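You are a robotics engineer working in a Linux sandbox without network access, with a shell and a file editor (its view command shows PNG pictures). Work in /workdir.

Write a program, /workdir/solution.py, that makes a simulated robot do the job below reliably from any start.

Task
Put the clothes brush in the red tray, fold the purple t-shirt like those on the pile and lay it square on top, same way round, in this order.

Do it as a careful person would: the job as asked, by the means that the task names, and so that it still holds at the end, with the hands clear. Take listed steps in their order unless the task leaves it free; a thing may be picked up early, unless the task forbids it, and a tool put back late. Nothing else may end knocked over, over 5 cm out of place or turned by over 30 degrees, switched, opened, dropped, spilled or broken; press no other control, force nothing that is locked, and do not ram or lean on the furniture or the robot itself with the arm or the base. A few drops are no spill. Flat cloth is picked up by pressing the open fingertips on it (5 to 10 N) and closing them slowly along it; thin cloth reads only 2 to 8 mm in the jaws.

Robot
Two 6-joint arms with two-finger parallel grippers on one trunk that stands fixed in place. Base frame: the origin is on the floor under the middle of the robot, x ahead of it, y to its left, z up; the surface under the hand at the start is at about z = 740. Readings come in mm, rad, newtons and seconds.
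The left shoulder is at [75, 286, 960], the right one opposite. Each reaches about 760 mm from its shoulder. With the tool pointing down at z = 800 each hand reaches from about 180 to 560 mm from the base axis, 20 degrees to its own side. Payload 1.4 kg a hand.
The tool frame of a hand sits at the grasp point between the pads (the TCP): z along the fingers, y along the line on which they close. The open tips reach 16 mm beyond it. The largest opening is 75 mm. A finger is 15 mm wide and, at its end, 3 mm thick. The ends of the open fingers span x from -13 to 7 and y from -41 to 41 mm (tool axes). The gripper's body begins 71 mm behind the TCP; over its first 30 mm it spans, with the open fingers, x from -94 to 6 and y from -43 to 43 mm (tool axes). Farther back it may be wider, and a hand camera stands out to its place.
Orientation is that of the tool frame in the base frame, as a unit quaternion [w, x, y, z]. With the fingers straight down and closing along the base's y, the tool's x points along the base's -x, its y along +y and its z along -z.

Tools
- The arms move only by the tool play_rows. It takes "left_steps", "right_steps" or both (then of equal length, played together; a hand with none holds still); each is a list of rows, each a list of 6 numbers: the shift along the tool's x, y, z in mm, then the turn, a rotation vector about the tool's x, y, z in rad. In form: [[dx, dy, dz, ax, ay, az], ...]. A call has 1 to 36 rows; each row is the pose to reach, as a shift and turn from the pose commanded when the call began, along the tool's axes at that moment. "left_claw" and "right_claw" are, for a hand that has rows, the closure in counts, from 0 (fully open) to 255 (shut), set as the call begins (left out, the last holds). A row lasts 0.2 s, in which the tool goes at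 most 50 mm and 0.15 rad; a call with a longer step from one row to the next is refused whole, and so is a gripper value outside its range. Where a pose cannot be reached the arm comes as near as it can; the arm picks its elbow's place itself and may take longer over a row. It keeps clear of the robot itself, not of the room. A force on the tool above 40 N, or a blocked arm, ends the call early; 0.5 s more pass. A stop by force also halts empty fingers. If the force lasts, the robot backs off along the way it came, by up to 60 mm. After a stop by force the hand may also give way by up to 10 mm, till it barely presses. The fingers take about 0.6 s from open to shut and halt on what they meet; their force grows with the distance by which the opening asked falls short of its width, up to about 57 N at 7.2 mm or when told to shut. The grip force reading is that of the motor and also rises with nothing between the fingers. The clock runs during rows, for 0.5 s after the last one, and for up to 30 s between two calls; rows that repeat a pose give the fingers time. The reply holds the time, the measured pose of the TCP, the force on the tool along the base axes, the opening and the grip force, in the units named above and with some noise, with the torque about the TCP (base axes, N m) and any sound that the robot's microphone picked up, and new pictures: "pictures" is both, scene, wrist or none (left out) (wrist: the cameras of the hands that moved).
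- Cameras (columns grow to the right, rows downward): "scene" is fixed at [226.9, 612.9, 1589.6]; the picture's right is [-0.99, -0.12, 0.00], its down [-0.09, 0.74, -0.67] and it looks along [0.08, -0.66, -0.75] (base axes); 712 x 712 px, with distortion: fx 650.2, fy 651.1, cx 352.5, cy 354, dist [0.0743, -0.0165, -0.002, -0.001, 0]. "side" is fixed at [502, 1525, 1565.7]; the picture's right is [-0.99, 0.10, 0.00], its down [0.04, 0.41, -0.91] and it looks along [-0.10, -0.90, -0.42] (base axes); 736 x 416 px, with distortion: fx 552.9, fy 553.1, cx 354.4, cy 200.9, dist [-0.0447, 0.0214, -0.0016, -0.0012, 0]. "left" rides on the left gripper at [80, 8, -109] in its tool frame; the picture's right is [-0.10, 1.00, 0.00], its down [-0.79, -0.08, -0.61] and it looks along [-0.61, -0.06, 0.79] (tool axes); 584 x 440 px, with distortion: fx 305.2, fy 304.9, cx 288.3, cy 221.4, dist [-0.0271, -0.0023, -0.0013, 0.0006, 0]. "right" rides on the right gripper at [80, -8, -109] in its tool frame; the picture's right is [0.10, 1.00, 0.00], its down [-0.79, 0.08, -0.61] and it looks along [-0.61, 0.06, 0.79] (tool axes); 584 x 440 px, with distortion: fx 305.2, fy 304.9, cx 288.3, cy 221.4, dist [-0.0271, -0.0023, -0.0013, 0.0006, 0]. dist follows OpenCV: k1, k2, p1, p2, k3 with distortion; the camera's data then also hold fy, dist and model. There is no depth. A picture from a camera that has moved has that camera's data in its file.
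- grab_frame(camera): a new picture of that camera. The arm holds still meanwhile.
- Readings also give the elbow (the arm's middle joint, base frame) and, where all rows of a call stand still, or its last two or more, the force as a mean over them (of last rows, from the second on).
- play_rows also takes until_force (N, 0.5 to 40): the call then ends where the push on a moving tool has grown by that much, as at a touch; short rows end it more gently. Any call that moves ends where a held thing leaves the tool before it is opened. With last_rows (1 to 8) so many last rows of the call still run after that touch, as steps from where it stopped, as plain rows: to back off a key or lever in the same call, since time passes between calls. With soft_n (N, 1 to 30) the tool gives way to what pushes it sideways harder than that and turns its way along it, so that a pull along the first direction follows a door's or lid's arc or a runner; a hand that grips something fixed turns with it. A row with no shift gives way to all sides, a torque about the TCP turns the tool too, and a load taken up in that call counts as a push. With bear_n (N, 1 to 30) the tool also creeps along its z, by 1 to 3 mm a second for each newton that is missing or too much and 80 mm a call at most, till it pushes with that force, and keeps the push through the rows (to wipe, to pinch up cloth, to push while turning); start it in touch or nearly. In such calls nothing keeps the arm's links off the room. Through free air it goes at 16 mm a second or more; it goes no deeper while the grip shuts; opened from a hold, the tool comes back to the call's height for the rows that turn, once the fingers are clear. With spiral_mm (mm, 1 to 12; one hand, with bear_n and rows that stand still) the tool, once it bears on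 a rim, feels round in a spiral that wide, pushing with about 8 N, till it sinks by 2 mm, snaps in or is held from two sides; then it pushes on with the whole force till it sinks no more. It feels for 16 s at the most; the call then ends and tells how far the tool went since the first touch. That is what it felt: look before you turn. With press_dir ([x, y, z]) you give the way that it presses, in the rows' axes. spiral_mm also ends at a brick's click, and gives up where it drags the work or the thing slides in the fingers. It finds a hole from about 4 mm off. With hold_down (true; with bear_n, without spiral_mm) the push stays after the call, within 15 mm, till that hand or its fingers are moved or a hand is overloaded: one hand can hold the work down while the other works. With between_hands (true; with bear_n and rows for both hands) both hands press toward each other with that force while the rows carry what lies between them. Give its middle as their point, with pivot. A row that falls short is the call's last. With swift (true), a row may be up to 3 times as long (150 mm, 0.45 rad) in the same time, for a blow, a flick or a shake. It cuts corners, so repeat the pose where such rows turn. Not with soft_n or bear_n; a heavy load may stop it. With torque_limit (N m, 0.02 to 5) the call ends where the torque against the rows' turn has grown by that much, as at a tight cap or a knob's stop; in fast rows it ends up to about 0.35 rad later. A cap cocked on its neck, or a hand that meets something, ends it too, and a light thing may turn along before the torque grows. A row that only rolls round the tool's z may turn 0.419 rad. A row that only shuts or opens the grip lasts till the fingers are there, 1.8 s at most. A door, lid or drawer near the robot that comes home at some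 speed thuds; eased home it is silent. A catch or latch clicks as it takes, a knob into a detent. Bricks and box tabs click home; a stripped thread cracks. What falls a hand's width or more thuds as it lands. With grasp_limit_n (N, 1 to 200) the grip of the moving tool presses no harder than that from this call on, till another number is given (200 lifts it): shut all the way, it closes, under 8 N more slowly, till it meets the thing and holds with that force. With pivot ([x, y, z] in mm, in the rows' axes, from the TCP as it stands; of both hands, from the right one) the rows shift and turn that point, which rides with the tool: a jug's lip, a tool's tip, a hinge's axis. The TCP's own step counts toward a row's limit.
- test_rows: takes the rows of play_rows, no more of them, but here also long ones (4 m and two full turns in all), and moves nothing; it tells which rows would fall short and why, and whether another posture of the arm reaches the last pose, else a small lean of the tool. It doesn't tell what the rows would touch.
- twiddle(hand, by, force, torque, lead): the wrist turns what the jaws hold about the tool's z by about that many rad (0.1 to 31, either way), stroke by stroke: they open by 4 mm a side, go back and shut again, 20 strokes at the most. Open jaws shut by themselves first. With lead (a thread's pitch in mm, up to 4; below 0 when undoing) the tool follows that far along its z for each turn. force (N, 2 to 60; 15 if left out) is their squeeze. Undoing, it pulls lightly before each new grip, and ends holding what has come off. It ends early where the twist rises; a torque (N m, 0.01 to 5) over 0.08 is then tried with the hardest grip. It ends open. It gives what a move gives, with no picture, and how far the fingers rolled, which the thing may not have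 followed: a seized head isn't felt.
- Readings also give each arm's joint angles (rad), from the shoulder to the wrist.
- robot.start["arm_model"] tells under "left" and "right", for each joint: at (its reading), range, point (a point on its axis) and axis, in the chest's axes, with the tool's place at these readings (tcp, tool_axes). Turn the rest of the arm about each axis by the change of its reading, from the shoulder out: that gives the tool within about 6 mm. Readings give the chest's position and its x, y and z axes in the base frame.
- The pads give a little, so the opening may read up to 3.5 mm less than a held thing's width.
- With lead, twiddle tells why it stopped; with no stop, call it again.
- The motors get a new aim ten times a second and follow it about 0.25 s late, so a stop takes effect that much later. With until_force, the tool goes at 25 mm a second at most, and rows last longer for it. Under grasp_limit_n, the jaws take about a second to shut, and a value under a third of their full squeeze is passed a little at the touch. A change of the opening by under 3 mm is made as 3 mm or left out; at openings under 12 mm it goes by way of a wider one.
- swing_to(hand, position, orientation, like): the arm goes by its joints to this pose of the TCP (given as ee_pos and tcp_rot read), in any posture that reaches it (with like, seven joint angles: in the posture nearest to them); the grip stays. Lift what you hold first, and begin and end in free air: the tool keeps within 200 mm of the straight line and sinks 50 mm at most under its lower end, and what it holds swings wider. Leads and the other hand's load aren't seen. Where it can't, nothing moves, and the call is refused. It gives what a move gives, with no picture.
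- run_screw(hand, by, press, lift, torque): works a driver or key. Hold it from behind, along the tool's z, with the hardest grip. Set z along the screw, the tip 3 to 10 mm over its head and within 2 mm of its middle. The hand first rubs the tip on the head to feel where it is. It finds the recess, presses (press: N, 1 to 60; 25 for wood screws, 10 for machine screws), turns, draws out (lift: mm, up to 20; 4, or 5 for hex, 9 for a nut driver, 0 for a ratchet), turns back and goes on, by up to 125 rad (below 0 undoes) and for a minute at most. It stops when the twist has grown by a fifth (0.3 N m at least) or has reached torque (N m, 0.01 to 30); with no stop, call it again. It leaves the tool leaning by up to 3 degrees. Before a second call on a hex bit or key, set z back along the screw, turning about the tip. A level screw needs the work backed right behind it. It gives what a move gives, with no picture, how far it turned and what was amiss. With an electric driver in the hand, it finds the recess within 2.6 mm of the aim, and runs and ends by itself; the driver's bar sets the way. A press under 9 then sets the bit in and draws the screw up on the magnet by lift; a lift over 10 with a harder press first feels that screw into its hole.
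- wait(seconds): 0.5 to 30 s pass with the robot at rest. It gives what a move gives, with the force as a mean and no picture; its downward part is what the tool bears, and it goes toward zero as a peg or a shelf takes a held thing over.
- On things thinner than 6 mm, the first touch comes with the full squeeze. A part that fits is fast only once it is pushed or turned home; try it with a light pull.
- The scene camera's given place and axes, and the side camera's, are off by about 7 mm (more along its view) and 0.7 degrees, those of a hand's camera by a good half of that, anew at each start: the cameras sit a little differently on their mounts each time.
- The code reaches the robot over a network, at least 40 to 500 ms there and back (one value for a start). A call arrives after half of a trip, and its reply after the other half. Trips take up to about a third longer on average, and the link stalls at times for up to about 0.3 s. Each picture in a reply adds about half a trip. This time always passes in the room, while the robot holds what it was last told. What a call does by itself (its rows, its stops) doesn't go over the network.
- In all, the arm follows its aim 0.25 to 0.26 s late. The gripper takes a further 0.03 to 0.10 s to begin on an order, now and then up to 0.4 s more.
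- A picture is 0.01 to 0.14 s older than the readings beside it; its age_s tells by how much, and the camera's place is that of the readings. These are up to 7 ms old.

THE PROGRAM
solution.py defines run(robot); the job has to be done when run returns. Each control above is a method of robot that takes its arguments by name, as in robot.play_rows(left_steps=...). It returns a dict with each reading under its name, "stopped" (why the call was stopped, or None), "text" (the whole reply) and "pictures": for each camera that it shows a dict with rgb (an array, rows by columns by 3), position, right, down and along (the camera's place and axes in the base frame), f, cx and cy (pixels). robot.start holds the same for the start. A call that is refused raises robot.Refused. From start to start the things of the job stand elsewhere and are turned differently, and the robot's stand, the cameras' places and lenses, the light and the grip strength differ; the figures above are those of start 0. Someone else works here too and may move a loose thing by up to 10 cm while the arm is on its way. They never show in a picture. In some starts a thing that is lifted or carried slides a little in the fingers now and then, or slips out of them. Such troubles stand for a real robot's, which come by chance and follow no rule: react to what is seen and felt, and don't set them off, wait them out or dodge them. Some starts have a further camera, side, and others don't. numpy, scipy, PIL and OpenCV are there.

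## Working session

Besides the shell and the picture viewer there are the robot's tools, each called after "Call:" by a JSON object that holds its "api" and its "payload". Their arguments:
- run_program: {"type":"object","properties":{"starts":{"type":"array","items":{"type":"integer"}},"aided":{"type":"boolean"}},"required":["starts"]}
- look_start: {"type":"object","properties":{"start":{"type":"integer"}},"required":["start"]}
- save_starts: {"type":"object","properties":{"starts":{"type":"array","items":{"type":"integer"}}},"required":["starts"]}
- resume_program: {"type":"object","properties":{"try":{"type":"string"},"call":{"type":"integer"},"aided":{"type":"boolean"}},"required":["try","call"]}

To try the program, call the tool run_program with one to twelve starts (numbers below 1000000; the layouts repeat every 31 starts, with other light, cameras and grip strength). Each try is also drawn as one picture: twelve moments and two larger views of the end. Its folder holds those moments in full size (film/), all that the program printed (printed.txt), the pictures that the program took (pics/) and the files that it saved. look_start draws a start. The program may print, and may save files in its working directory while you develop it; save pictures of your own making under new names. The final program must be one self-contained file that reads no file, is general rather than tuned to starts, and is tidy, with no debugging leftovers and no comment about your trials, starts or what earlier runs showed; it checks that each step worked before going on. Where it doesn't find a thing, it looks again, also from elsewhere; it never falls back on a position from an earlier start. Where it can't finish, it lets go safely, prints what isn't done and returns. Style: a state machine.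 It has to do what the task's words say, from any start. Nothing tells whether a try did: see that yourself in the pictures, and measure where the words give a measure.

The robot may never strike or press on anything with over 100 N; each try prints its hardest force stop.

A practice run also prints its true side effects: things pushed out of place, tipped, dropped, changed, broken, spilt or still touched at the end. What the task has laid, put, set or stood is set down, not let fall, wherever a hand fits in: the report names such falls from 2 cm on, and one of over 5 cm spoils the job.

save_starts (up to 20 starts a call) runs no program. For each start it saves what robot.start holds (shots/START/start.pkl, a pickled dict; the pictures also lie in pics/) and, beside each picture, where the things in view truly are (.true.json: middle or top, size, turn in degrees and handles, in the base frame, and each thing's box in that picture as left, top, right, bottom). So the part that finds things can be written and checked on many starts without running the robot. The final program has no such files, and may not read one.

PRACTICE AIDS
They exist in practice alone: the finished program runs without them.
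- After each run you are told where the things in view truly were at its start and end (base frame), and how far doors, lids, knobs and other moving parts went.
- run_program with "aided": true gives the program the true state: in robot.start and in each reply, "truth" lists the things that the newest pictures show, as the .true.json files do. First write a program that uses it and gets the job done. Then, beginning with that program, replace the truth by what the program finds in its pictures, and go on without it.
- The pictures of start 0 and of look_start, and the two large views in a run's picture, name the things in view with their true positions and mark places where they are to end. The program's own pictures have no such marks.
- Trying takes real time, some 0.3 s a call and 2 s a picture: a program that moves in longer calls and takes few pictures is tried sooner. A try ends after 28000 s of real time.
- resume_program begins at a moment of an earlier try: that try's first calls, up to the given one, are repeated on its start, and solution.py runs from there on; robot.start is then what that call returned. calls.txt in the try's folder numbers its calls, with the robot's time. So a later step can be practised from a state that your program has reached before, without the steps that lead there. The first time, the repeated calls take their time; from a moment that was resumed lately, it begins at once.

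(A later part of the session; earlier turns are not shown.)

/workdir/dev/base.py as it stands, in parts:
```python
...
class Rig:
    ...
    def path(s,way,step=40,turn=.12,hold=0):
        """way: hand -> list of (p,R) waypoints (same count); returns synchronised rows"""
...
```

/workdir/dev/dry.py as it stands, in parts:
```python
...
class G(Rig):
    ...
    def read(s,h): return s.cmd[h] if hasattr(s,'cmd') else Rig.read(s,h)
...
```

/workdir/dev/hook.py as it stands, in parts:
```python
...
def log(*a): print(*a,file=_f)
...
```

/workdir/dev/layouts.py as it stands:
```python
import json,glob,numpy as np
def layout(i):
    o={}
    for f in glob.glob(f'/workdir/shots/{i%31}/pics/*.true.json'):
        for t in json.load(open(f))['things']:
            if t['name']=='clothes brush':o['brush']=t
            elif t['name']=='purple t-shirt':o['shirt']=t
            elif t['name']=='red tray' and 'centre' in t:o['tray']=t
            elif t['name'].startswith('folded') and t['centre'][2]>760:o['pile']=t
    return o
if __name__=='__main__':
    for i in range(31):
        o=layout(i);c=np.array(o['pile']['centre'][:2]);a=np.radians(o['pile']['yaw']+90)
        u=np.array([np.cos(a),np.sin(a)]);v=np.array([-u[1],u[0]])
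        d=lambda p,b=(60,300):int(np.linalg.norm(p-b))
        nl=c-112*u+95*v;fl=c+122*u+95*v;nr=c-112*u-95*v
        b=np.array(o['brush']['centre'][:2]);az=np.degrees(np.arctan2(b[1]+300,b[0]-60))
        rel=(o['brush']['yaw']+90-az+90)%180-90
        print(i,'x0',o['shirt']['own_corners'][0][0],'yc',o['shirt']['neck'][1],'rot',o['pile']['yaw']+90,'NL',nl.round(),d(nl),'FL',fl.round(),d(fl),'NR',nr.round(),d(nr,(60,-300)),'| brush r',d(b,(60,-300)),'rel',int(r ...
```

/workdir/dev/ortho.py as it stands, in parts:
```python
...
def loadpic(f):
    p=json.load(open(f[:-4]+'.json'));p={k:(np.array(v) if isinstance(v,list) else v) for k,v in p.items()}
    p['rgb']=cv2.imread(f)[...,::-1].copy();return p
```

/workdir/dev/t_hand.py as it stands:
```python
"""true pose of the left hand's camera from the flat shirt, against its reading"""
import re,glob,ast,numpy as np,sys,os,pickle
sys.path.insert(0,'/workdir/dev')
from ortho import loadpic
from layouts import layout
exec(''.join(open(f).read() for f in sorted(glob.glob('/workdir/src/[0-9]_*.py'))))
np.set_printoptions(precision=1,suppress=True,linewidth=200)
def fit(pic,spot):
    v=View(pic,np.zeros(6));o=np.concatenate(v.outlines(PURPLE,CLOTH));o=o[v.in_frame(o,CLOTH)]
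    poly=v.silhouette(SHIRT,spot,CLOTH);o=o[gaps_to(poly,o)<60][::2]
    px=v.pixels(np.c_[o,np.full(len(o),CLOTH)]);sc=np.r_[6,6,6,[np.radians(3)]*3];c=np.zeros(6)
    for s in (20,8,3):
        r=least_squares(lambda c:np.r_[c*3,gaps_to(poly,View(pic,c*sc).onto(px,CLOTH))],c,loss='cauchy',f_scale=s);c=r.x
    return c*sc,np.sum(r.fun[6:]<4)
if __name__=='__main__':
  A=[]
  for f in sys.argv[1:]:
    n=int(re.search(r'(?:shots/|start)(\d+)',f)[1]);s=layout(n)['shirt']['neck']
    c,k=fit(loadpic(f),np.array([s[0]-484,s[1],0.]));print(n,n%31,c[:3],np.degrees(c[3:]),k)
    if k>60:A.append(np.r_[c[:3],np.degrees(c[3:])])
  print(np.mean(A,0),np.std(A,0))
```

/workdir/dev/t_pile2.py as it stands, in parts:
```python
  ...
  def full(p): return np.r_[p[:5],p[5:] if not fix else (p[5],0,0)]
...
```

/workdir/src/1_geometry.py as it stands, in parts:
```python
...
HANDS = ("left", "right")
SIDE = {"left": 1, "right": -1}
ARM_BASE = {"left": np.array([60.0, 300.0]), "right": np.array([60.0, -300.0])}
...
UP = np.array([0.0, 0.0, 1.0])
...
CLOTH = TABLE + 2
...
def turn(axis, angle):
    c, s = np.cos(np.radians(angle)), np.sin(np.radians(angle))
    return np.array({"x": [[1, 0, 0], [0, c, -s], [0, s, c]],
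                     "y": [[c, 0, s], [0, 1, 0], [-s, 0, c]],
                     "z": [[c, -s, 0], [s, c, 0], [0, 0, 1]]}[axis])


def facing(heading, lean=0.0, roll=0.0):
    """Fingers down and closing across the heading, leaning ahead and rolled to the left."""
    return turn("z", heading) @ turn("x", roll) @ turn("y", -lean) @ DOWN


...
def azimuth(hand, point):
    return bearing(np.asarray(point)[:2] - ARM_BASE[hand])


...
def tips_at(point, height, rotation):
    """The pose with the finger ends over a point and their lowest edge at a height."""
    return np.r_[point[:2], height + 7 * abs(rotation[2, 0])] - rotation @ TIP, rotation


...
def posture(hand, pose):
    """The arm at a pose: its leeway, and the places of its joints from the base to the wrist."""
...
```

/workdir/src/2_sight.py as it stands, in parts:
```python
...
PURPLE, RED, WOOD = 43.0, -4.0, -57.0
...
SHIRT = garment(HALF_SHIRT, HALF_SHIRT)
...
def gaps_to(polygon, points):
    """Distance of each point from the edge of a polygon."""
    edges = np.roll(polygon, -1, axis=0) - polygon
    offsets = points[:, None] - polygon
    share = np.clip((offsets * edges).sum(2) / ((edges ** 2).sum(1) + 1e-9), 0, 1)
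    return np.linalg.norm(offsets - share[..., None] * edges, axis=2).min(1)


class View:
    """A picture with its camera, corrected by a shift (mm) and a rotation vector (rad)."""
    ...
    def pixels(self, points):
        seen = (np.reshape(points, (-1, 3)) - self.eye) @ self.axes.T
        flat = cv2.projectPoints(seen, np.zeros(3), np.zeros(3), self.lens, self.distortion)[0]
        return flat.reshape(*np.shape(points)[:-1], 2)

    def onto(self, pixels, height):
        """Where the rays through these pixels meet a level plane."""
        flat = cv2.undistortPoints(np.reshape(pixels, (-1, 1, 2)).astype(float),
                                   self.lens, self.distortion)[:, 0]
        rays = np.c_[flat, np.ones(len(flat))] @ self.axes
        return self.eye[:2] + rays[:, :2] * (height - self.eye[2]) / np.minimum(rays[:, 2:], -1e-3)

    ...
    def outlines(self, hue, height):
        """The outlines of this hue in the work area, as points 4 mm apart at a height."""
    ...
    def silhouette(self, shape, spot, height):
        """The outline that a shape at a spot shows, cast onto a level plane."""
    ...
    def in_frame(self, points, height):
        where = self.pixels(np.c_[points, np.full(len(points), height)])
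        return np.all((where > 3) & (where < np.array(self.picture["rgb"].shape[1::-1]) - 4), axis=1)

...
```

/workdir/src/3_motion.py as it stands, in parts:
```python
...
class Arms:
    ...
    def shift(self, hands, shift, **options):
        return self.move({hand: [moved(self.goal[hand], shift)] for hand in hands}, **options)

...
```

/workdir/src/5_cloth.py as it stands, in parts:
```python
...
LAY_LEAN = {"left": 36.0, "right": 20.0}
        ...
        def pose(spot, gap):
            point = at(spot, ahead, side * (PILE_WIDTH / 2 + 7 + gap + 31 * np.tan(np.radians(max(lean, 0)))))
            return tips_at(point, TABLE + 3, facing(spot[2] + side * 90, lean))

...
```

```bash
cd /workdir; cat > dev/t_probe2.py <<'E'
import sys,pickle,glob;sys.argv=sys.argv[:1]
sys.path.insert(0,'/workdir/dev')
from t_hand import *
def fit2(pic,pose,spot,sp=4):
    v=View(pic,np.zeros(6));o=np.concatenate(v.outlines(PURPLE,CLOTH));o=o[v.in_frame(o,CLOTH)]
    poly=v.silhouette(SHIRT,spot,CLOTH);o=o[gaps_to(poly,o)<60][::2]
    px=v.pixels(np.c_[o,np.full(len(o),CLOTH)]);sc=np.r_[sp,sp,sp,[np.radians(2.5)]*3];c=np.zeros(6)
    lever=v.eye-pose[0]
    def cor(c):c=c*sc;return np.r_[c[:3]+np.cross(c[3:],lever),c[3:]]
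    for s in (20,8,3):
        r=least_squares(lambda c:np.r_[c*3,gaps_to(poly,View(pic,cor(c)).onto(px,CLOTH))],c,loss='cauchy',f_scale=s);c=r.x
    return c*sc,np.sum(r.fun[6:]<4),len(px)
def axes(hand,pose):
    position,rotation=pose;fingers=rotation[:,2];wrist=position-rotation@(44.1,0,166.4)
    outward,across,_=turn('z',azimuth(hand,wrist)).T
    link=fingers-across*(fingers@across);link/=np.linalg.norm(link)
    return np.c_[UP,across,np.cross(link,across),fingers]
if __name__=='__main__':
  D=[]
  for d in sorted(glob.glob('/workdir/runs/024_start*')):
    n=int(d.split('start')[-1]);s=layout(n)['shirt']['neck'];spot=np.array([s[0]-484,s[1],0.])
    out,am,p0=pickle.load(open(d+'/probe.pkl','rb'))
    for h in HANDS:
        R={}
        for o in out:
            if o['h']!=h:continue
            try:c,k,m=fit2(o['pic'],o['pose'],spot)
            except Exception: continue
            if k>70 and abs(c[3:]).max()<.15:R[o['k']]=(np.degrees(c[3:]),axes(h,o['pose']),c[:3],k,m)
        D.append((n,h,R))
  pickle.dump(D,open('/tmp/D.pkl','wb'))
  for n,h,R in D:
    A=np.concatenate([r[1] for r in R.values()]);b=np.concatenate([r[0] for r in R.values()])
    q=np.linalg.solve(A.T@A+np.eye(4)*.05,A.T@b);print(n,h,'q',q)
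    for k,r in R.items():print('    ',k,'res',r[0]-r[1]@q,'shift',r[2],r[3],r[4])
E
python3 dev/t_probe2.py
```

```text
3007 left q [ 0.3 -1.1 -1.3  0. ]
     0 res [-0.2 -0.2 -0.1] shift [ 0.1 -1.1 -5.7] 142 216
     1 res [-0.3  0.1 -0.3] shift [ 0.7 -4.3 -5.9] 164 178
     2 res [ 0.3 -1.   1.3] shift [-16.8  -1.7  -2.4] 140 184
     3 res [ 0.1  0.4 -0.2] shift [ 1.8  0.9 -5.6] 164 194
     4 res [-0.8  0.8 -0.3] shift [ 0.9 -8.  -6.4] 119 160
     5 res [ 0.5  0.2 -0.4] shift [  1.5 -15.9   3. ] 107 125
     7 res [ 0.5 -0.2  0.3] shift [ 1.2 -8.5 -2.9] 144 161
     8 res [-0.1 -0.2 -0.2] shift [-0.4 -1.8 -5.4] 145 216
3007 right q [ 1.4 -2.3 -1.5  0.3]
     0 res [ 0.3 -0.5  0.2] shift [-3.1  0.4 -0.3] 134 183
     1 res [ 0.5 -0.1 -0.2] shift [0.2 2.8 0.5] 151 163
     2 res [-0.5 -0.6 -0.6] shift [-1.9  3.1 -0.2] 124 171
     3 res [-0.4 -0.3 -0.3] shift [-0.   1.  -2.6] 165 205
     4 res [1.2 0.7 0. ] shift [5.4 5.4 2.2] 126 166
     5 res [0.1 0.5 0.2] shift [ 6.6 11.4  3.5] 115 133
     6 res [0.1 1.  1.1] shift [15.2 13.4  4.1] 73 113
     7 res [-0.8 -0.6 -0.5] shift [-2.3  6.5  5.8] 118 125
     8 res [ 0.1 -0.6  0. ] shift [-2.   0.2 -0.2] 139 192
3008 left q [-0.1 -1.5  1.  -4.6]
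     0 res [-0.1 -0.   0.1] shift [-4.1 -3.9  3.8] 144 196
     1 res [-0.4  0.1 -0.2] shift [-6.8 -1.9  4.1] 156 165
     2 res [0.1 0.  0.3] shift [-2.3 -5.3  4. ] 143 181
     3 res [-0.2  0.3  0.2] shift [-1.6 -3.3  3.8] 159 177
     5 res [ 0.3  0.2 -0.2] shift [-0.6  0.1  4.2] 117 124
     6 res [ 0.6  0.  -0.7] shift [ 2.3 -4.3  5.6] 92 149
     7 res [-0.1 -0.4  0.4] shift [-9.9 -5.6  2.5] 135 144
     8 res [-0.1  0.   0.1] shift [-3.7 -4.1  3.9] 140 194
3008 right q [ 1.3  2.3 -0.9 -1.6]
     0 res [ 0.1 -0.5 -0.9] shift [-4.3 -9.8 -3.5] 129 184
     1 res [ 0.4  0.  -0. ] shift [ 3.7 -9.6 -5.3] 170 201
     2 res [0.2 0.  0. ] shift [ 3.9 -9.6 -4.2] 150 176
     3 res [ 0.1  0.  -0.2] shift [  7.  -13.4  -8.4] 171 201
     4 res [ 0.4 -0.2  0.3] shift [  5.5 -13.   -7.2] 114 194
     5 res [-0.9  1.   1.2] shift [17.   3.7 -5.1] 118 154
     7 res [-0.5 -0.2 -0.1] shift [ 11.5 -13.   -9.1] 107 135
     8 res [ 0.1 -0.2 -0.2] shift [ 2.  -9.5 -3.9] 131 188
3009 left q [ 1.   0.6 -0.7 -1.4]
     0 res [ 0.1 -0.1  0.7] shift [-3.4  0.2  0.5] 137 205
     1 res [-0.2  0.4  0.2] shift [-3.5 -0.  -0.1] 166 184
     2 res [-0.  -0.2  0.8] shift [-6.1 -0.2  1.4] 150 191
     3 res [0.2 0.3 0.4] shift [ 1.4  4.2 -1.5] 165 194
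     5 res [ 0.5  0.9 -0.5] shift [ 3.8 -3.4  2.1] 114 120
     6 res [ 0.3 -1.7 -2. ] shift [   0.   -25.8 -121.4] 165 165
     7 res [0.  0.1 0.2] shift [-4.4 -0.5 -3.6] 150 173
     8 res [ 0.  -0.1  0.4] shift [-4.7 -0.1  0.5] 143 208
3009 right q [-0.2  0.4 -1.3 -1.1]
     0 res [ 0.2 -0.2  0.2] shift [-3.7 -4.2  1.1] 148 213
     1 res [ 0.  -0.1  0.1] shift [-3.4 -3.   1.6] 165 182
     2 res [-0.5 -0.  -0.3] shift [-3.2  0.4  1.8] 137 186
     3 res [-0.4  0.3  0.1] shift [-2.1 -2.2  0.6] 170 202
     4 res [ 1.  -0.1  0.1] shift [ 5.1 -5.6  1.7] 140 196
     5 res [-0.3  0.3  0.3] shift [8.5 1.7 0.5] 122 149
     7 res [-0.2 -0.2 -0.5] shift [-5.7  0.1 -2.1] 152 158
     8 res [ 0.2 -0.1  0. ] shift [-2.7 -5.2  1.2] 147 213
3010 left q [ 0.3  0.4 -0.5 -1.6]
     0 res [-0.1 -0.2  0.3] shift [-5.  -0.2  5.2] 142 207
     1 res [-0.4  0.1 -0.1] shift [-4.8  1.   4.5] 163 179
     2 res [-0.2  0.   0.3] shift [-4.7 -0.5  6. ] 149 186
     3 res [0.4 0.1 0.3] shift [ 0.1 -0.3  3. ] 155 179
     5 res [ 0.1 -0.  -0.1] shift [ 3.3 -1.5  4.9] 112 119
     6 res [ 0.1  0.  -1.2] shift [ 9.5 -4.5  5.5] 83 126
     7 res [ 0.3 -0.2  0.4] shift [-7.6 -0.8 -0.1] 149 166
     8 res [-0.1 -0.   0.1] shift [-4.7  0.2  5.6] 142 209
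3010 right q [ 0.2  0.4 -1.6  0.5]
     0 res [ 0.3 -0.3  0. ] shift [ 1.2 -2.5  0.2] 145 212
     1 res [0.1 0.  0.2] shift [-0.7 -0.5  0.8] 162 178
     2 res [-0.3 -0.3 -0.3] shift [ 0.5 -0.1  0.4] 135 180
     3 res [-0.1 -0.1 -0.1] shift [ 2.8 -2.2 -1. ] 168 193
     4 res [0.7 0.5 0.2] shift [ 3.5 -2.6  1.2] 145 195
     5 res [-0.5  0.6  0.4] shift [4.6 4.2 0.2] 122 149
     7 res [-0.3 -0.2 -0.4] shift [-2.5  2.  -1.6] 148 156
     8 res [ 0.2 -0.3  0. ] shift [ 1.  -2.9  0.2] 145 209
3011 left q [ 0.2  0.9  0.4 -0.9]
     0 res [-0.  -0.2  0.2] shift [ 0.7  4.2 -2.4] 139 207
     1 res [-0.3  0.1 -0.3] shift [ 2.3  1.3 -2.9] 165 184
     2 res [ 0.1 -0.2  0.5] shift [-2.5  4.  -1.4] 153 185
     3 res [ 0.4  0.4 -0. ] shift [ 6.   8.2 -5.6] 166 200
     5 res [-0.1  0.2 -0.3] shift [ 6.8 -9.2  1. ] 117 125
     7 res [ 0.4 -0.2  0. ] shift [ 2.9 -0.1 -3.6] 148 170
     8 res [-0.2 -0.3 -0.1] shift [ 0.3  4.6 -2.7] 143 212
3011 right q [ 0.6 -1.3 -0.8  1.8]
     0 res [ 0.4 -0.4  0. ] shift [-5.8  3.8  4.4] 142 194
     1 res [ 0.4 -0.1  0.1] shift [-8.2  3.7  4.7] 156 167
     2 res [-0.3 -0.5 -0.4] shift [-3.7  7.8  5. ] 136 179
     3 res [-0.1 -0.3 -0.3] shift [-3.4  4.9  3.8] 161 184
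     4 res [0.9 1.  0.1] shift [ 1.5 -3.8  5.8] 135 174
     5 res [-0.1  0.5  0.2] shift [0.7 0.6 5. ] 119 138
     6 res [-0.4  0.7  1. ] shift [6.5 3.7 6.2] 78 122
     7 res [-0.5 -0.6 -0.4] shift [-12.6   7.1   3.1] 135 144
     8 res [ 0.3 -0.4 -0.1] shift [-5.1  3.6  4.3] 143 193
```

```bash
cd /workdir; cat > dev/t_probe3.py <<'E'
import sys,pickle,glob;sys.argv=sys.argv[:1]
sys.path.insert(0,'/workdir/dev')
from t_probe2 import *
def jac(hand,pose):
    """twist of the TCP per joint: rows shift(3), rot(3)"""
    _,J=posture(hand,pose);Z,ac,hi,fi=axes(hand,pose).T
    pts=[np.r_[ARM_BASE[hand],0],J[1],J[2],J[3],J[4],J[4]];ax=[Z,ac,ac,ac,hi,fi]
    return np.array([np.r_[np.cross(a,pose[0]-p),a] for a,p in zip(ax,pts)]).T
def data():
  D=[]
  for d in sorted(glob.glob('/workdir/runs/024_start*')):
    n=int(d.split('start')[-1]);s=layout(n)['shirt']['neck'];spot=np.array([s[0]-484,s[1],0.])
    out,am,p0=pickle.load(open(d+'/probe.pkl','rb'))
    for h in HANDS:
        S=[]
        for o in out:
            if o['h']!=h or o['k']==6 and 0:continue
            try:c,k,m=fit2(o['pic'],o['pose'],spot)
            except Exception: continue
            if k<70 or abs(c[3:]).max()>.15 or abs(c[:3]).max()>40:continue
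            pic=o['pic'];v=View(pic,np.zeros(6));lever=v.eye-o['pose'][0]
            w=View(pic,np.r_[c[:3]+np.cross(c[3:],lever),c[3:]]);poly=w.silhouette(SHIRT,spot,CLOTH)
            e=np.concatenate(w.outlines(PURPLE,CLOTH));e=e[w.in_frame(e,CLOTH)];e=e[gaps_to(poly,e)<6][::3]
            S.append(dict(k=o['k'],pic=pic,pose=o['pose'],px=w.pixels(np.c_[e,np.full(len(e),CLOTH)]),poly=poly,J=jac(h,o['pose']),lever=lever,c=c))
        D.append((n,h,S))
  return D
def solve(S,sq=(1,1,1,2,2,2.5),sb=3,sm=3,sr=.3):
    sc=np.r_[np.radians(sq),[sb]*3,[sm]*3,np.radians([sr]*3)]
    def tw(x,s):
        t=s['J']@x[:6];t[:3]+=x[6:9];return t
    def res(z,SS):
        x=z*sc;out=[]
        for s in SS:
            t=tw(x,s);R=s['pose'][1]
            out.append(gaps_to(s['poly'],View(s['pic'],np.r_[t[:3]+np.cross(t[3:],s['lever'])+R@x[9:12],t[3:]+R@x[12:]]).onto(s['px'],CLOTH)))
        return out
    z=np.zeros(15)
    for fs in (10,2):z=least_squares(lambda z:np.concatenate([z*5]+res(z,S)),z,loss='soft_l1',f_scale=fs).x
    return z*sc,lambda s:tw(z*sc,s),lambda s:np.sqrt(np.mean(res(z,[s])[0]**2))
if __name__=='__main__':
  D=data();pickle.dump(D,open('/tmp/D3.pkl','wb'))
  for n,h,S in D:
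    x,tw,rms=solve(S);print(n,h,'q',np.degrees(x[:6]),'base',x[6:9],'mount',x[9:12],np.degrees(x[12:]))
    for s in S:
        t=tw(s);print('   ',s['k'],'shift',t[:3],'rot',np.degrees(t[3:]),'rms %.1f'%rms(s),'| single',s['c'][:3],np.degrees(s['c'][3:]))
E
python3 dev/t_probe3.py
```

```text
3007 left q [ 0.6  0.2 -0.2 -0.6 -1.7  0.6] base [-5.7 -1.9 -5.2] mount [-4.8  3.4  1.1] [ 0.1 -0.5 -0. ]
    0 shift [-3.6 -4.8 -5.1] rot [-1.6  0.8  0. ] rms 1.8 | single [ 0.1 -1.1 -5.7] [-1.9 -0.   0.2]
    1 shift [-3.5 -4.7 -5.6] rot [-1.6  0.7 -0.1] rms 2.1 | single [ 0.7 -4.3 -5.9] [-2.   0.2 -0.1]
    2 shift [-3.3 -4.8 -4.5] rot [-1.7  0.7  0.1] rms 5.5 | single [-16.8  -1.7  -2.4] [-1.4 -0.9  1.7]
    3 shift [-3.5 -5.  -4. ] rot [-1.5  1.1  0.1] rms 1.5 | single [ 1.8  0.9 -5.6] [-1.6  0.9  0.2]
    4 shift [-2.7 -4.1 -6.6] rot [-1.7  0.4 -0. ] rms 1.5 | single [ 0.9 -8.  -6.4] [-2.5  0.6 -0.1]
    5 shift [-2.  -3.3 -3.5] rot [-1.7 -0.2 -0.4] rms 2.4 | single [  1.5 -15.9   3. ] [-1.  -0.2 -0.5]
    7 shift [-3.9 -4.9 -4.9] rot [-1.1  0.6 -0.7] rms 2.3 | single [ 1.2 -8.5 -2.9] [-1.1 -0.1 -0.1]
    8 shift [-3.5 -4.8 -5.1] rot [-1.6  0.8  0. ] rms 1.7 | single [-0.4 -1.8 -5.4] [-1.8 -0.   0. ]
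3007 right q [ 0.3  0.1 -0.3 -1.6 -1.2 -0.8] base [-8.   2.9 -3.5] mount [-1.2 -6.  -3.1] [-0.3 -0.8  0. ]
    0 shift [-1.2  6.2 -4.2] rot [ 0.4 -2.1  1.1] rms 2.0 | single [-3.1  0.4 -0.3] [ 0.8 -3.2  1.4]
    1 shift [-0.4  5.6 -3.5] rot [ 0.1 -2.2  1. ] rms 2.9 | single [0.2 2.8 0.5] [ 0.8 -2.9  0.8]
    2 shift [-1.4  5.7 -4.7] rot [ 0.3 -2.1  1.1] rms 2.2 | single [-1.9  3.1 -0.2] [-0.2 -3.3  0.6]
    3 shift [-2.3  7.1 -5. ] rot [ 0.8 -2.1  1.1] rms 2.0 | single [-0.   1.  -2.6] [ 0.5 -2.9  0.9]
    4 shift [ 0.6  4.9 -2.5] rot [-0.3 -2.2  1. ] rms 2.1 | single [5.4 5.4 2.2] [ 0.9 -2.   1.1]
    5 shift [ 0.7  4.9 -2.4] rot [-0.3 -2.4  0.9] rms 2.3 | single [ 6.6 11.4  3.5] [-0.3 -2.1  1.1]
    6 shift [ 0.9  5.  -2.5] rot [-0.3 -2.4  0.9] rms 3.2 | single [15.2 13.4  4.1] [-0.2 -1.7  2. ]
    7 shift [-0.7  5.4  1. ] rot [-0.1 -2.2  0.3] rms 2.5 | single [-2.3  6.5  5.8] [-0.2 -3.2 -0.1]
    8 shift [-1.2  6.2 -4.2] rot [ 0.4 -2.1  1.1] rms 1.9 | single [-2.   0.2 -0.2] [ 0.7 -3.3  1.1]
3008 left q [-0.4 -1.1  0.4 -1.   0.8 -4.9] base [-4.5 -0.8 -4.5] mount [ 0.6  1.9 -5.6] [-0.   0.1 -0. ]
    0 shift [-2.9 -5.2 -1.7] rot [-0.3 -1.8  4.6] rms 1.4 | single [-4.1 -3.9  3.8] [-0.1 -1.8  4.6]
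    1 shift [-4.4 -4.5 -1.5] rot [-0.4 -1.7  4.6] rms 2.9 | single [-6.8 -1.9  4.1] [-0.6 -1.5  4.4]
    2 shift [-2.  -4.9 -1.9] rot [ 0.1 -1.7  4.5] rms 1.5 | single [-2.3 -5.3  4. ] [ 0.5 -1.6  4.8]
    3 shift [-1.5 -5.8 -2.2] rot [ 0.2 -1.5  4.4] rms 1.3 | single [-1.6 -3.3  3.8] [ 0.3 -1.2  4.6]
    5 shift [-5.7 -1.3  0. ] rot [0.5 1.1 3.7] rms 2.5 | single [-0.6  0.1  4.2] [1.1 1.3 3.6]
    6 shift [-4.7 -1.5  0.3] rot [0.6 1.1 3.7] rms 3.4 | single [ 2.3 -4.3  5.6] [1.4 1.2 3. ]
    7 shift [-3.4 -4.7 -0.6] rot [-2.7 -0.8  4.1] rms 2.3 | single [-9.9 -5.6  2.5] [-2.4 -1.1  4.6]
    8 shift [-2.9 -5.2 -1.7] rot [-0.3 -1.8  4.6] rms 1.6 | single [-3.7 -4.1  3.9] [-0.1 -1.7  4.6]
3008 right q [-0.5  1.9 -0.4  1.6 -0.5 -3.4] base [6.5 1.6 3.9] mount [ 1.5 -4.3 -0.8] [-0.5 -0.6  0. ]
    0 shift [ 7.2 -7.8 -6.4] rot [-2.6  1.6  2.9] rms 2.6 | single [-4.3 -9.8 -3.5] [-2.3  0.3  1.9]
    1 shift [ 8.2 -7.2 -5.8] rot [-2.8  1.6  2.9] rms 2.6 | single [ 3.7 -9.6 -5.3] [-2.1  0.9  2.8]
    2 shift [ 6.2 -7.6 -6.4] rot [-2.3  1.6  2.9] rms 1.9 | single [ 3.9 -9.6 -4.2] [-2.   0.9  2.9]
    3 shift [ 7.4 -9.2 -9. ] rot [-2.3  0.9  2.9] rms 1.9 | single [  7.  -13.4  -8.4] [-2.1  0.3  2.7]
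    4 shift [ 7.6 -9.5 -9.2] rot [-2.4  1.   2.9] rms 1.7 | single [  5.5 -13.   -7.2] [-1.8  0.3  3.1]
    5 shift [  7.6  -7.4 -10.1] rot [-2.4  0.8  2.6] rms 2.7 | single [17.   3.7 -5.1] [-3.2  1.6  3.7]
    7 shift [ 8.5 -8.4 -7.8] rot [-4.7  0.6  2.1] rms 2.1 | single [ 11.5 -13.   -9.1] [-3.8  0.   2.1]
    8 shift [ 7.1 -7.8 -6.2] rot [-2.7  1.5  2.9] rms 2.1 | single [ 2.  -9.5 -3.9] [-2.3  0.5  2.7]
3009 left q [ 1.   0.5  0.4  0.2 -1.2 -1.6] base [-1.  -4.  -0.3] mount [ 1.2  4.6 -3.8] [ 0.2 -0.4 -0. ]
    0 shift [ 0.1 -1.9 -4. ] rot [-0.1  1.6  2.6] rms 2.1 | single [-3.4  0.2  0.5] [0.  0.8 3.1]
    1 shift [-0.7 -1.9 -4.4] rot [-0.3  1.7  2.5] rms 2.4 | single [-3.5 -0.  -0.1] [-0.4  1.3  2.5]
    2 shift [ 0.5 -2.  -3.5] rot [-0.   1.7  2.6] rms 2.7 | single [-6.1 -0.2  1.4] [0.  0.7 3.2]
    3 shift [ 2.1 -1.4 -3.7] rot [0.5 1.7 2.6] rms 2.6 | single [ 1.4  4.2 -1.5] [0.6 1.3 2.9]
    5 shift [-2.4  1.4 -5.1] rot [-0.5  2.4  1.9] rms 2.8 | single [ 3.8 -3.4  2.1] [0.3 2.5 1.4]
    7 shift [-1.5 -0.9 -6.2] rot [-0.7  1.8  1.7] rms 2.4 | single [-4.4 -0.5 -3.6] [-0.6  1.2  2. ]
    8 shift [ 0.1 -1.9 -4. ] rot [-0.1  1.6  2.6] rms 1.9 | single [-4.7 -0.1  0.5] [-0.   0.8  2.8]
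3009 right q [ 0.1  0.6 -0.2  0.2 -0.9 -0.9] base [ 0.9  3.3 -3.4] mount [ 5.3 -4.1 -6.9] [ 0.2 -0.4  0. ]
    0 shift [ 2.3  1.1 -6.2] rot [-1.  -0.2  1. ] rms 1.8 | single [-3.7 -4.2  1.1] [-1.  -0.7  1.1]
    1 shift [ 2.6  1.2 -5.6] rot [-1.1 -0.1  0.9] rms 2.6 | single [-3.4 -3.   1.6] [-1.3 -0.5  0.8]
    2 shift [ 2.   1.1 -6.4] rot [-1.  -0.1  1. ] rms 1.8 | single [-3.2  0.4  1.8] [-1.7 -0.5  0.6]
    3 shift [ 1.8  1.  -6.9] rot [-0.9 -0.4  1. ] rms 1.5 | single [-2.1 -2.2  0.6] [-1.3 -0.5  1. ]
    4 shift [ 2.3  1.4 -5.6] rot [-1.   0.1  0.9] rms 1.7 | single [ 5.1 -5.6  1.7] [-0.3 -0.4  0.9]
    5 shift [ 2.   1.3 -6.6] rot [-1.  -0.1  0.8] rms 2.4 | single [8.5 1.7 0.5] [-1.6 -0.3  0.9]
    7 shift [ 2.2  0.8 -5.1] rot [-1.4 -0.2  0.3] rms 2.3 | single [-5.7  0.1 -2.1] [-1.9 -0.8 -0.6]
    8 shift [ 2.3  1.1 -6.1] rot [-1.1 -0.2  1. ] rms 1.9 | single [-2.7 -5.2  1.2] [-1.  -0.7  0.9]
3010 left q [ 0.7 -0.6  0.6  0.3 -1.  -1.2] base [-0.7 -6.1 -4.1] mount [ 0.2  4.8 -7.8] [-0.1 -0.  -0. ]
    0 shift [-1.4 -3.5 -2.3] rot [-0.5  0.9  1.9] rms 1.9 | single [-5.  -0.2  5.2] [-0.2  0.5  2.2]
    1 shift [-2.4 -3.3 -2.9] rot [-0.6  0.9  1.8] rms 2.6 | single [-4.8  1.   4.5] [-0.6  0.8  1.8]
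    2 shift [-1.2 -3.7 -2. ] rot [-0.4  0.9  1.9] rms 1.8 | single [-4.7 -0.5  6. ] [-0.2  0.7  2.3]
    3 shift [ 0.7 -3.7 -1.3] rot [-0.1  1.1  1.9] rms 2.8 | single [ 0.1 -0.3  3. ] [0.8 0.8 2.2]
    5 shift [-2.9 -2.1 -2.4] rot [-0.7  1.4  1.4] rms 2.3 | single [ 3.3 -1.5  4.9] [-0.1  1.5  1.4]
    6 shift [-2.8 -2.1 -2.2] rot [-0.7  1.4  1.4] rms 3.3 | single [ 9.5 -4.5  5.5] [-0.1  1.5  0.3]
    7 shift [-2.3 -3.  -5.2] rot [-0.9  1.1  1.2] rms 2.3 | single [-7.6 -0.8 -0.1] [-0.6  0.7  1.8]
    8 shift [-1.5 -3.5 -2.3] rot [-0.5  0.9  1.9] rms 1.7 | single [-4.7  0.2  5.6] [-0.2  0.6  2. ]
3010 right q [ 0.2  0.2  0.2  0.3 -1.5  0.4] base [ 2.5  4.  -3.3] mount [ 1.7 -2.6 -5.4] [-0.2 -0.4  0. ]
    0 shift [ 3.   0.8 -6.1] rot [-1.6 -0.5 -0.2] rms 1.6 | single [ 1.2 -2.5  0.2] [-1.2 -1.1 -0.2]
    1 shift [ 2.7  0.7 -5.5] rot [-1.6 -0.3 -0.3] rms 2.7 | single [-0.7 -0.5  0.8] [-1.3 -0.6 -0.2]
    2 shift [ 2.8  0.7 -6.5] rot [-1.7 -0.4 -0.1] rms 1.6 | single [ 0.5 -0.1  0.4] [-1.8 -1.  -0.5]
    3 shift [ 2.9  0.3 -7.1] rot [-1.6 -0.7 -0.1] rms 1.2 | single [ 2.8 -2.2 -1. ] [-1.5 -1.  -0.2]
    4 shift [ 1.5  0.5 -4.9] rot [-1.7  0.1 -0.2] rms 1.8 | single [ 3.5 -2.6  1.2] [-0.9  0.2 -0.1]
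    5 shift [ 0.9  0.4 -6.4] rot [-1.7  0.2 -0.4] rms 2.3 | single [4.6 4.2 0.2] [-2.1  0.5 -0.1]
    7 shift [ 2.3  0.3 -5.9] rot [-1.2 -0.1 -1. ] rms 2.3 | single [-2.5  2.  -1.6] [-1.3 -0.6 -1.4]
    8 shift [ 3.   0.8 -6.1] rot [-1.6 -0.5 -0.2] rms 1.5 | single [ 1.  -2.9  0.2] [-1.2 -1.1 -0.2]
3011 left q [ 0.7  0.8 -0.2  0.8 -0.7 -0.2] base [ 2.7 -3.7 -2.2] mount [-1.1  7.2 -1.9] [ 0.  -0.9 -0. ]
    0 shift [ 3.  -0.8 -5.8] rot [0.6 1.5 0.8] rms 2.0 | single [ 0.7  4.2 -2.4] [0.9 0.  1.3]
    1 shift [ 2.8 -0.8 -6.1] rot [0.5 1.5 0.8] rms 3.0 | single [ 2.3  1.3 -2.9] [0.5 0.4 0.8]
    2 shift [ 3.1 -0.9 -5.6] rot [0.5 1.5 0.9] rms 2.9 | single [-2.5  4.  -1.4] [1.  0.1 1.5]
    3 shift [ 4.1 -0.2 -6.3] rot [0.9 1.4 0.9] rms 2.8 | single [ 6.   8.2 -5.6] [1.4 0.6 1. ]
    5 shift [ 1.8  0.6 -7.7] rot [0.1 1.7 0.6] rms 2.8 | single [ 6.8 -9.2  1. ] [0.6 1.3 0.8]
    7 shift [ 2.5 -0.4 -7.4] rot [0.6 1.4 0.4] rms 2.6 | single [ 2.9 -0.1 -3.6] [0.8 0.3 1.2]
    8 shift [ 3.  -0.7 -5.9] rot [0.6 1.5 0.8] rms 2.1 | single [ 0.3  4.6 -2.7] [ 0.7 -0.   1. ]
3011 right q [ 0.1  0.  -0.  -1.  -0.7  1.3] base [-4.8  2.6 -3.8] mount [ 5.  -1.3 -8.8] [-0.3 -0.6  0. ]
    0 shift [-0.8  5.4 -4.8] rot [ 0.2 -1.2 -1.3] rms 1.7 | single [-5.8  3.8  4.4] [ 0.7 -1.9 -1.2]
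    1 shift [-1.   4.9 -4.4] rot [ 0.1 -1.1 -1.3] rms 2.8 | single [-8.2  3.7  4.7] [ 0.6 -1.6 -1.2]
    2 shift [-0.5  5.  -5.1] rot [-0.  -1.2 -1.2] rms 1.9 | single [-3.7  7.8  5. ] [-0.2 -2.  -1.6]
    3 shift [-1.1  5.8 -5.2] rot [ 0.1 -1.1 -1.2] rms 2.0 | single [-3.4  4.9  3.8] [ 0.1 -1.7 -1.5]
    4 shift [-1.4  3.2 -3.8] rot [-0.2 -1.1 -1.3] rms 2.0 | single [ 1.5 -3.8  5.8] [ 0.7 -0.4 -1.2]
    5 shift [-1.4  3.1 -3.8] rot [-0.2 -0.7 -1.3] rms 2.4 | single [0.7 0.6 5. ] [-0.3 -0.4 -1. ]
    6 shift [-1.4  3.1 -3.8] rot [-0.2 -0.7 -1.3] rms 3.8 | single [6.5 3.7 6.2] [-0.6 -0.2 -0.3]
    7 shift [-1.2  4.7 -2. ] rot [ 0.9 -0.8 -1.4] rms 2.5 | single [-12.6   7.1   3.1] [ 0.8 -1.7 -1.8]
    8 shift [-0.8  5.4 -4.8] rot [ 0.2 -1.2 -1.3] rms 1.8 | single [-5.1  3.6  4.3] [ 0.6 -2.  -1.4]
```

```bash
cd /workdir; ls runs/024_start3008/pics | tr '\n' ' '; cat dev/mont.py; python3 - <<'E'
import pickle,numpy as np
from PIL import Image
rows=[]
for n in (3007,3008):
    out,_,_=pickle.load(open(f'/workdir/runs/024_start{n}/probe.pkl','rb'))
    for h in('left','right'):
        rows.append(np.concatenate([o['pic']['rgb'][::2,::2] for o in out if o['h']==h and o['k'] in(0,1,3,5,7)],1))
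Image.fromarray(np.concatenate(rows)).save('/workdir/view/probe.png')
E
```

```text
000_left.json 000_left.png 000_right.json 000_right.png 000_scene.json 000_scene.png 000_side.json 000_side.png 004_left.json 004_left.png 006_left.json 006_left.png 008_left.json 008_left.png 011_left.json 011_left.png 014_left.json 014_left.png 016_left.json 016_left.png 018_left.json 018_left.png 021_left.json 021_left.png 023_left.json 023_left.png 028_right.json 028_right.png 030_right.json 030_right.png 032_right.json 032_right.png 035_right.json 035_right.png 037_right.json 037_right.png 040_right.json 040_right.png 042_right.json 042_right.png 044_right.json 044_right.png 047_right.json 047_right.png import sys,cv2,numpy as np,os
# usage: mont.py out cols height gain files...
out,cols,H,gain=sys.argv[1],int(sys.argv[2]),int(sys.argv[3]),float(sys.argv[4])
ims=[]
for f in sys.argv[5:]:
    crop=None
    if '@' in f: f,c=f.split('@');crop=list(map(int,c.split(',')))
    im=cv2.imread(f)
    if crop: im=im[crop[1]:crop[3],crop[0]:crop[2]]
    im=cv2.resize(im,(int(im.shape[1]*H/im.shape[0]),H),interpolation=cv2.INTER_AREA if im.shape[0]>H else cv2.INTER_CUBIC)
    im=np.clip(im*gain,0,255).astype(np.uint8)
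    cv2.putText(im,os.path.basename(f)[:-4],(3,14),0,.5,(0,255,255),1)
    ims.append(im)
rows=[np.hstack(ims[i:i+cols]) for i in range(0,len(ims),cols)]
W=max(r.shape[1] for r in rows)
cv2.imwrite(out,np.vstack([np.pad(r,((0,0),(0,W-r.shape[1]),(0,0))) for r in rows]))
```

View /workdir/view/probe.png

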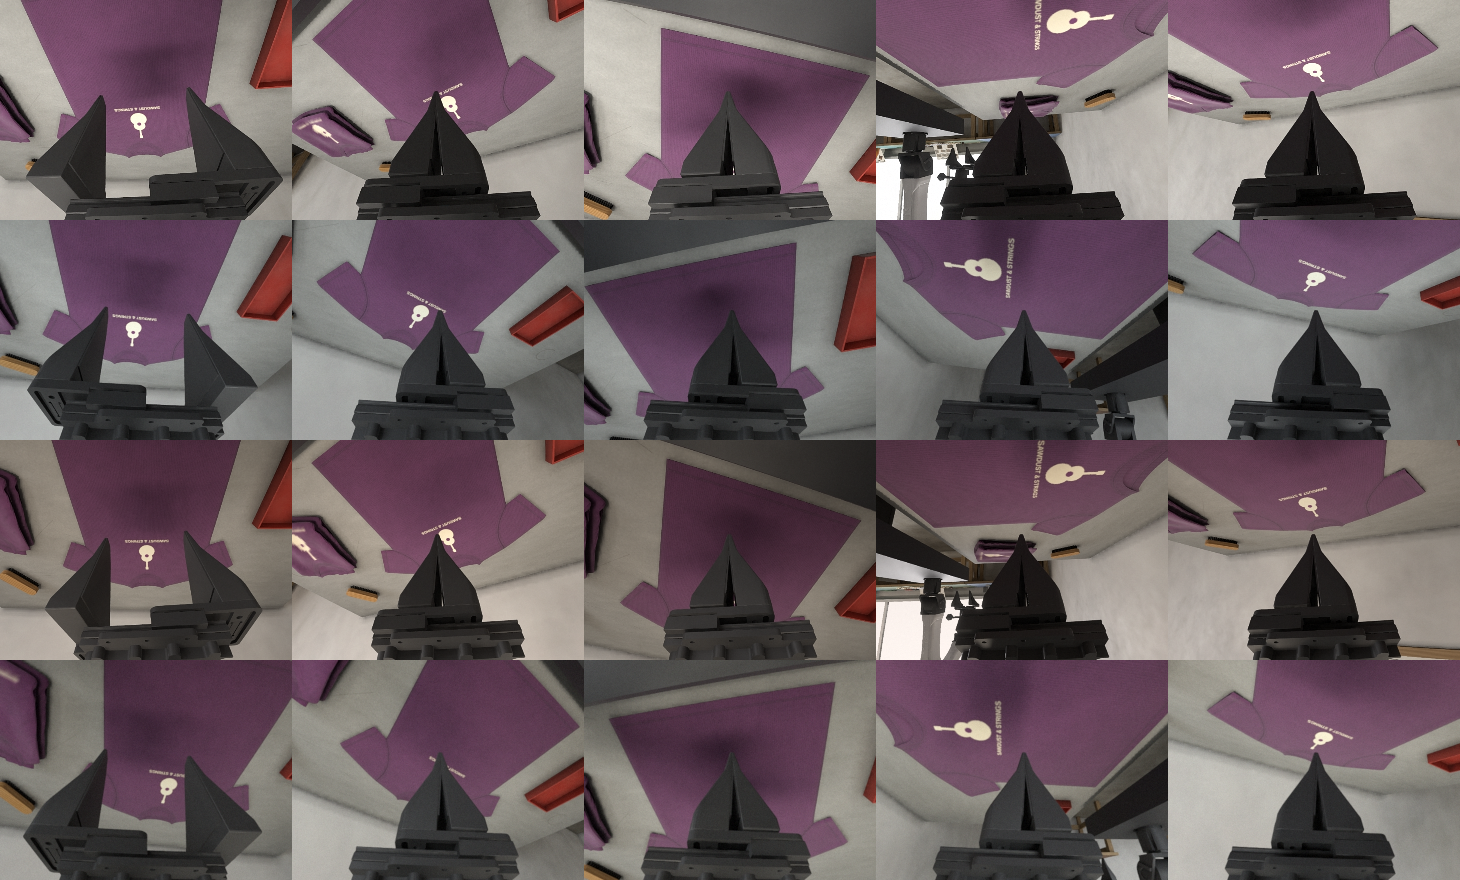

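```bash
cd /workdir; cat > /tmp/t2.py <<'E'
import sys;A=sys.argv[1:];sys.argv=sys.argv[:1]
sys.path.insert(0,'/workdir/dev')
from t_probe2 import *
for d in sorted(glob.glob('/workdir/runs/022_start*')):
    n=int(d.split('start')[-1]);s=layout(n)['shirt']['neck'];spot=np.array([s[0]-484,s[1],0.])
    L=open(d+'/log.txt').read();res={}
    for h in HANDS:
        best=None
        for f in sorted(glob.glob(d+f'/pics/*_{h}.png'))[:2]:
            pic=loadpic(f)
            # tool pose from the camera's
            sg=SIDE[h];Ct=np.array([[-0.10*sg,1,0],[-0.79,-0.08*sg,-0.61],[-0.61,-0.06*sg,0.79]]);Cb=np.array([pic['right'],pic['down'],pic['along']])
            R=Rotation.from_matrix(Cb.T@Ct).as_matrix();pose=(np.array(pic['position'])-R@[80,8*sg,-109],R)
            try:c,k,m=fit2(pic,pose,spot)
            except Exception: continue
            if k>60 and (best is None or k>best[1]):best=(np.linalg.solve(axes(h,pose)[:,1:],np.degrees(c[3:])),k)
        res[h]=best
    P=L.split('STATE fold_onto_pile')[1]
    calls=re.split(r'\n\[\d+\] ',P.split('STATE')[0])[1:]
    g=[i for i,c in enumerate(calls) if c.startswith('grip<pinch')][0]
    rd=lambda c:[(m[1],np.array(m[2].split(),float),np.array(m[3].split(),float),np.array(m[4].split(),float),float(m[5])) for m in re.finditer(r'(left|right) tip \[(.*?)\] off \[(.*?)\].*rot \[(.*?)\] F .* w ([\d.]+)',c)]
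    for a,b in zip(rd(calls[g-1]),rd(calls[g])):
        h=a[0];r=res[h];pose=tips_at(a[1],746,facing(-SIDE[h]*90,LAY_LEAN[h]))
        e=(axes(h,pose)[:,1:]@r[0])[1] if r else np.nan
        print(n,h[0],'err %5.1f read %5.1f -> %5.1f sum %5.1f'%(e,a[3][1],b[3][1],e+a[3][1]),'off',a[2],'shift',b[1]-a[1],'w',b[4],r and r[1])
E
python3 /tmp/t2.py; python3 dev/score.py 022
```

```text
2027 l err   6.0 read  -1.8 ->  -3.5 sum   4.2 off [ 10.4 -10.4  20.8] shift [ 6.  -1.6 -1.4] w 5.1 119
2027 r err  -0.9 read  -1.0 ->  -1.7 sum  -1.9 off [ 8.6  8.8 26.7] shift [ 1.6  2.5 -1.3] w 5.0 130
2028 l err  -1.6 read  -0.8 ->  -2.4 sum  -2.4 off [ 10.3 -11.6  27.1] shift [ 3.  -5.5 -0.7] w 6.5 121
2028 r err   6.1 read  -0.9 ->  -2.0 sum   5.2 off [ 9.8  8.9 24.7] shift [2.7 3.  0.5] w 6.5 66
2029 l err  -2.5 read   0.0 ->  -1.4 sum  -2.5 off [ 10.8 -10.4  35.1] shift [ 1.  -8.7  0. ] w 6.6 152
2029 r err   nan read  -1.1 ->  -2.1 sum   nan off [ 8.4 10.2 30. ] shift [ 3.2  4.3 -2. ] w 5.7 None
2030 l err  -0.6 read  -0.7 ->  -1.4 sum  -1.3 off [  8.9 -12.3  24.8] shift [ 0.4 -4.6 -0.4] w 6.5 147
2030 r err   0.8 read  -1.4 ->  -1.9 sum  -0.6 off [ 9.6  5.8 26.9] shift [1.6 3.  0.5] w 5.8 62
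2031 l err  -2.4 read  -0.4 ->  -1.9 sum  -2.8 off [  9.2 -10.7  34.2] shift [ 2.7 -8.  -0.6] w 6.1 141
2031 r err  -2.5 read  -1.1 ->  -1.4 sum  -3.6 off [ 8.4  7.9 23.2] shift [-0.8  1.9 -0.5] w 5.4 72
2032 l err  -3.6 read  -0.6 ->  -2.2 sum  -4.2 off [10.6 -9.7 25.9] shift [ 2.8 -2.3 -2.7] w 3.0 133
2032 r err   nan read  -1.9 ->  -3.8 sum   nan off [10.5 10.3 26.9] shift [9.2 2.8 0.8] w 6.0 None
2033 l err   1.9 read  -1.2 ->  -2.3 sum   0.7 off [  8.4 -10.3  20.9] shift [ 3.9 -2.9  0.3] w 6.8 187
2033 r err   nan read  -1.1 ->  -1.4 sum   nan off [ 8.4  7.9 24.8] shift [-0.5  2.  -1.3] w 5.4 None
2034 l err  -3.9 read  -0.3 ->  -1.6 sum  -4.2 off [ 7.4 -8.7 21.4] shift [ 2.8 -3.1 -2.6] w 4.3 124
2034 r err   nan read  -0.6 ->  -1.3 sum   nan off [ 7.1  9.9 24.1] shift [-0.5  2.  -1.5] w 5.4 None
2035 l err   1.1 read  -1.8 ->  -3.3 sum  -0.7 off [ 13.  -10.5  21.5] shift [ 4.1 -1.9  0.2] w 6.5 186
2035 r err   3.4 read  -1.6 ->  -2.8 sum   1.8 off [10.1 10.9 24. ] shift [5.6 2.2 0.4] w 6.5 74
2036 l err  -4.3 read  -0.6 ->  -2.0 sum  -4.9 off [  8.9 -10.   24.4] shift [ 2.9 -1.9 -3. ] w 5.5 115
2036 r err  -1.3 read  -0.8 ->  -1.0 sum  -2.1 off [ 7.4  5.9 24.6] shift [-0.2  2.7 -1.2] w 3.2 75
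2037 l err  -0.3 read  -0.8 ->  -1.4 sum  -1.1 off [ 10.  -10.8  25.5] shift [ 0.6 -4.2 -0.3] w 6.8 160
2037 r err  -1.6 read  -0.8 ->  -1.2 sum  -2.4 off [ 8.5  8.1 24.1] shift [-0.9  3.9  0.1] w 6.5 65
2038 l err  -1.4 read  -1.3 ->  -2.4 sum  -2.7 off [ 11.3 -11.6  25. ] shift [ 1.8 -3.2  0.3] w 5.9 95
2038 r err   2.8 read  -1.7 ->  -3.0 sum   1.1 off [10.3 10.4 26.1] shift [4.9 2.4 0.5] w 5.9 75
start   NL           NR           FL           FR          | hemL         hemR        | neck        top | pile off, bottom off | variant
 2027  -97,  97,23 -114,-112,19  112, 111,-3   94,-134,-2 |  125,  93,-2   99,-122,-16 |  120,  -8, 0 35 | 14 -1° 15 | {} 
 2028 -126, 101,17 -108,-108,30   90, 123, 8   96,-109,10 |  106,  62, 5   82, -80,17 |  107,   3, 3 35 | 11  1°  9 | {} 
 2029 -112,  86,20 -111,-111,18   95, 116,20  113,-115, 8 |  112,  67, 9   95, -26,10 |  122, -13,-1 41 |  4 -5°  4 | {} TROUBLES 1
 2030 -118, 108,17 -115, -87,14   92, 129, 5  110, -97,18 |  106, 101, 4  101, -28, 5 |  119,   2, 1 35 |  7 -1°  6 | {} TROUBLES 1
 2031  -95,  89,27 -108, -93,22  110, 119,-1  112,-113, 4 |  120,  82,-5   87, -33,18 |  127,  -2,-10 42 | 22  1° 20 | {} 
 2032 -110, 114,20 -119, -86,17   94, 130,-4   83,-129,-2 |  102, 109,-19   55, -81,13 |  130,   3, 4 48 | 29 -9° 40 | {} 
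 2033 -117, 103,26 -112,-104,21   98, 116, 2  103,-107,25 |  106,  87, 5   83, -54,22 |  117,   2, 2 36 |  4 -1°  2 | {} 
 2034 -128, 105, 8 -116,-123,19   90, 109, 5  113,-125,-7 |   57,  86, 2   82, -39, 8 |  122,   9,-2 39 | 10 -4°  4 | {} 
 2035 -112, 112,23 -126, -95,20  120, 117,-17   94,-119,17 |  120, 117,-17  102, -47, 9 |  112,   2, 7 39 | 18 -8° 22 | {} 
 2036 -105,  94,35  -95,-104,22  102, 125,18  115,-117,-24 |  108, 103,-1  102, -66, 4 |  132,  32,-15 42 | 25  1° 25 | {} 
 2037 -123,  97,21 -122,-115,21   82, 113,-5   95,-112, 7 |   82, 113,-5   96, -55, 7 |  109,  -2, 2 38 |  6 -3°  5 | {} 
 2038 -111, 104,29 -120, -87,18   99, 127,-13  109, -86,13 |  104, 117,-17   69, -32, 6 |  121,  32,-1 40 | 17 -8° 20 | {} 
```

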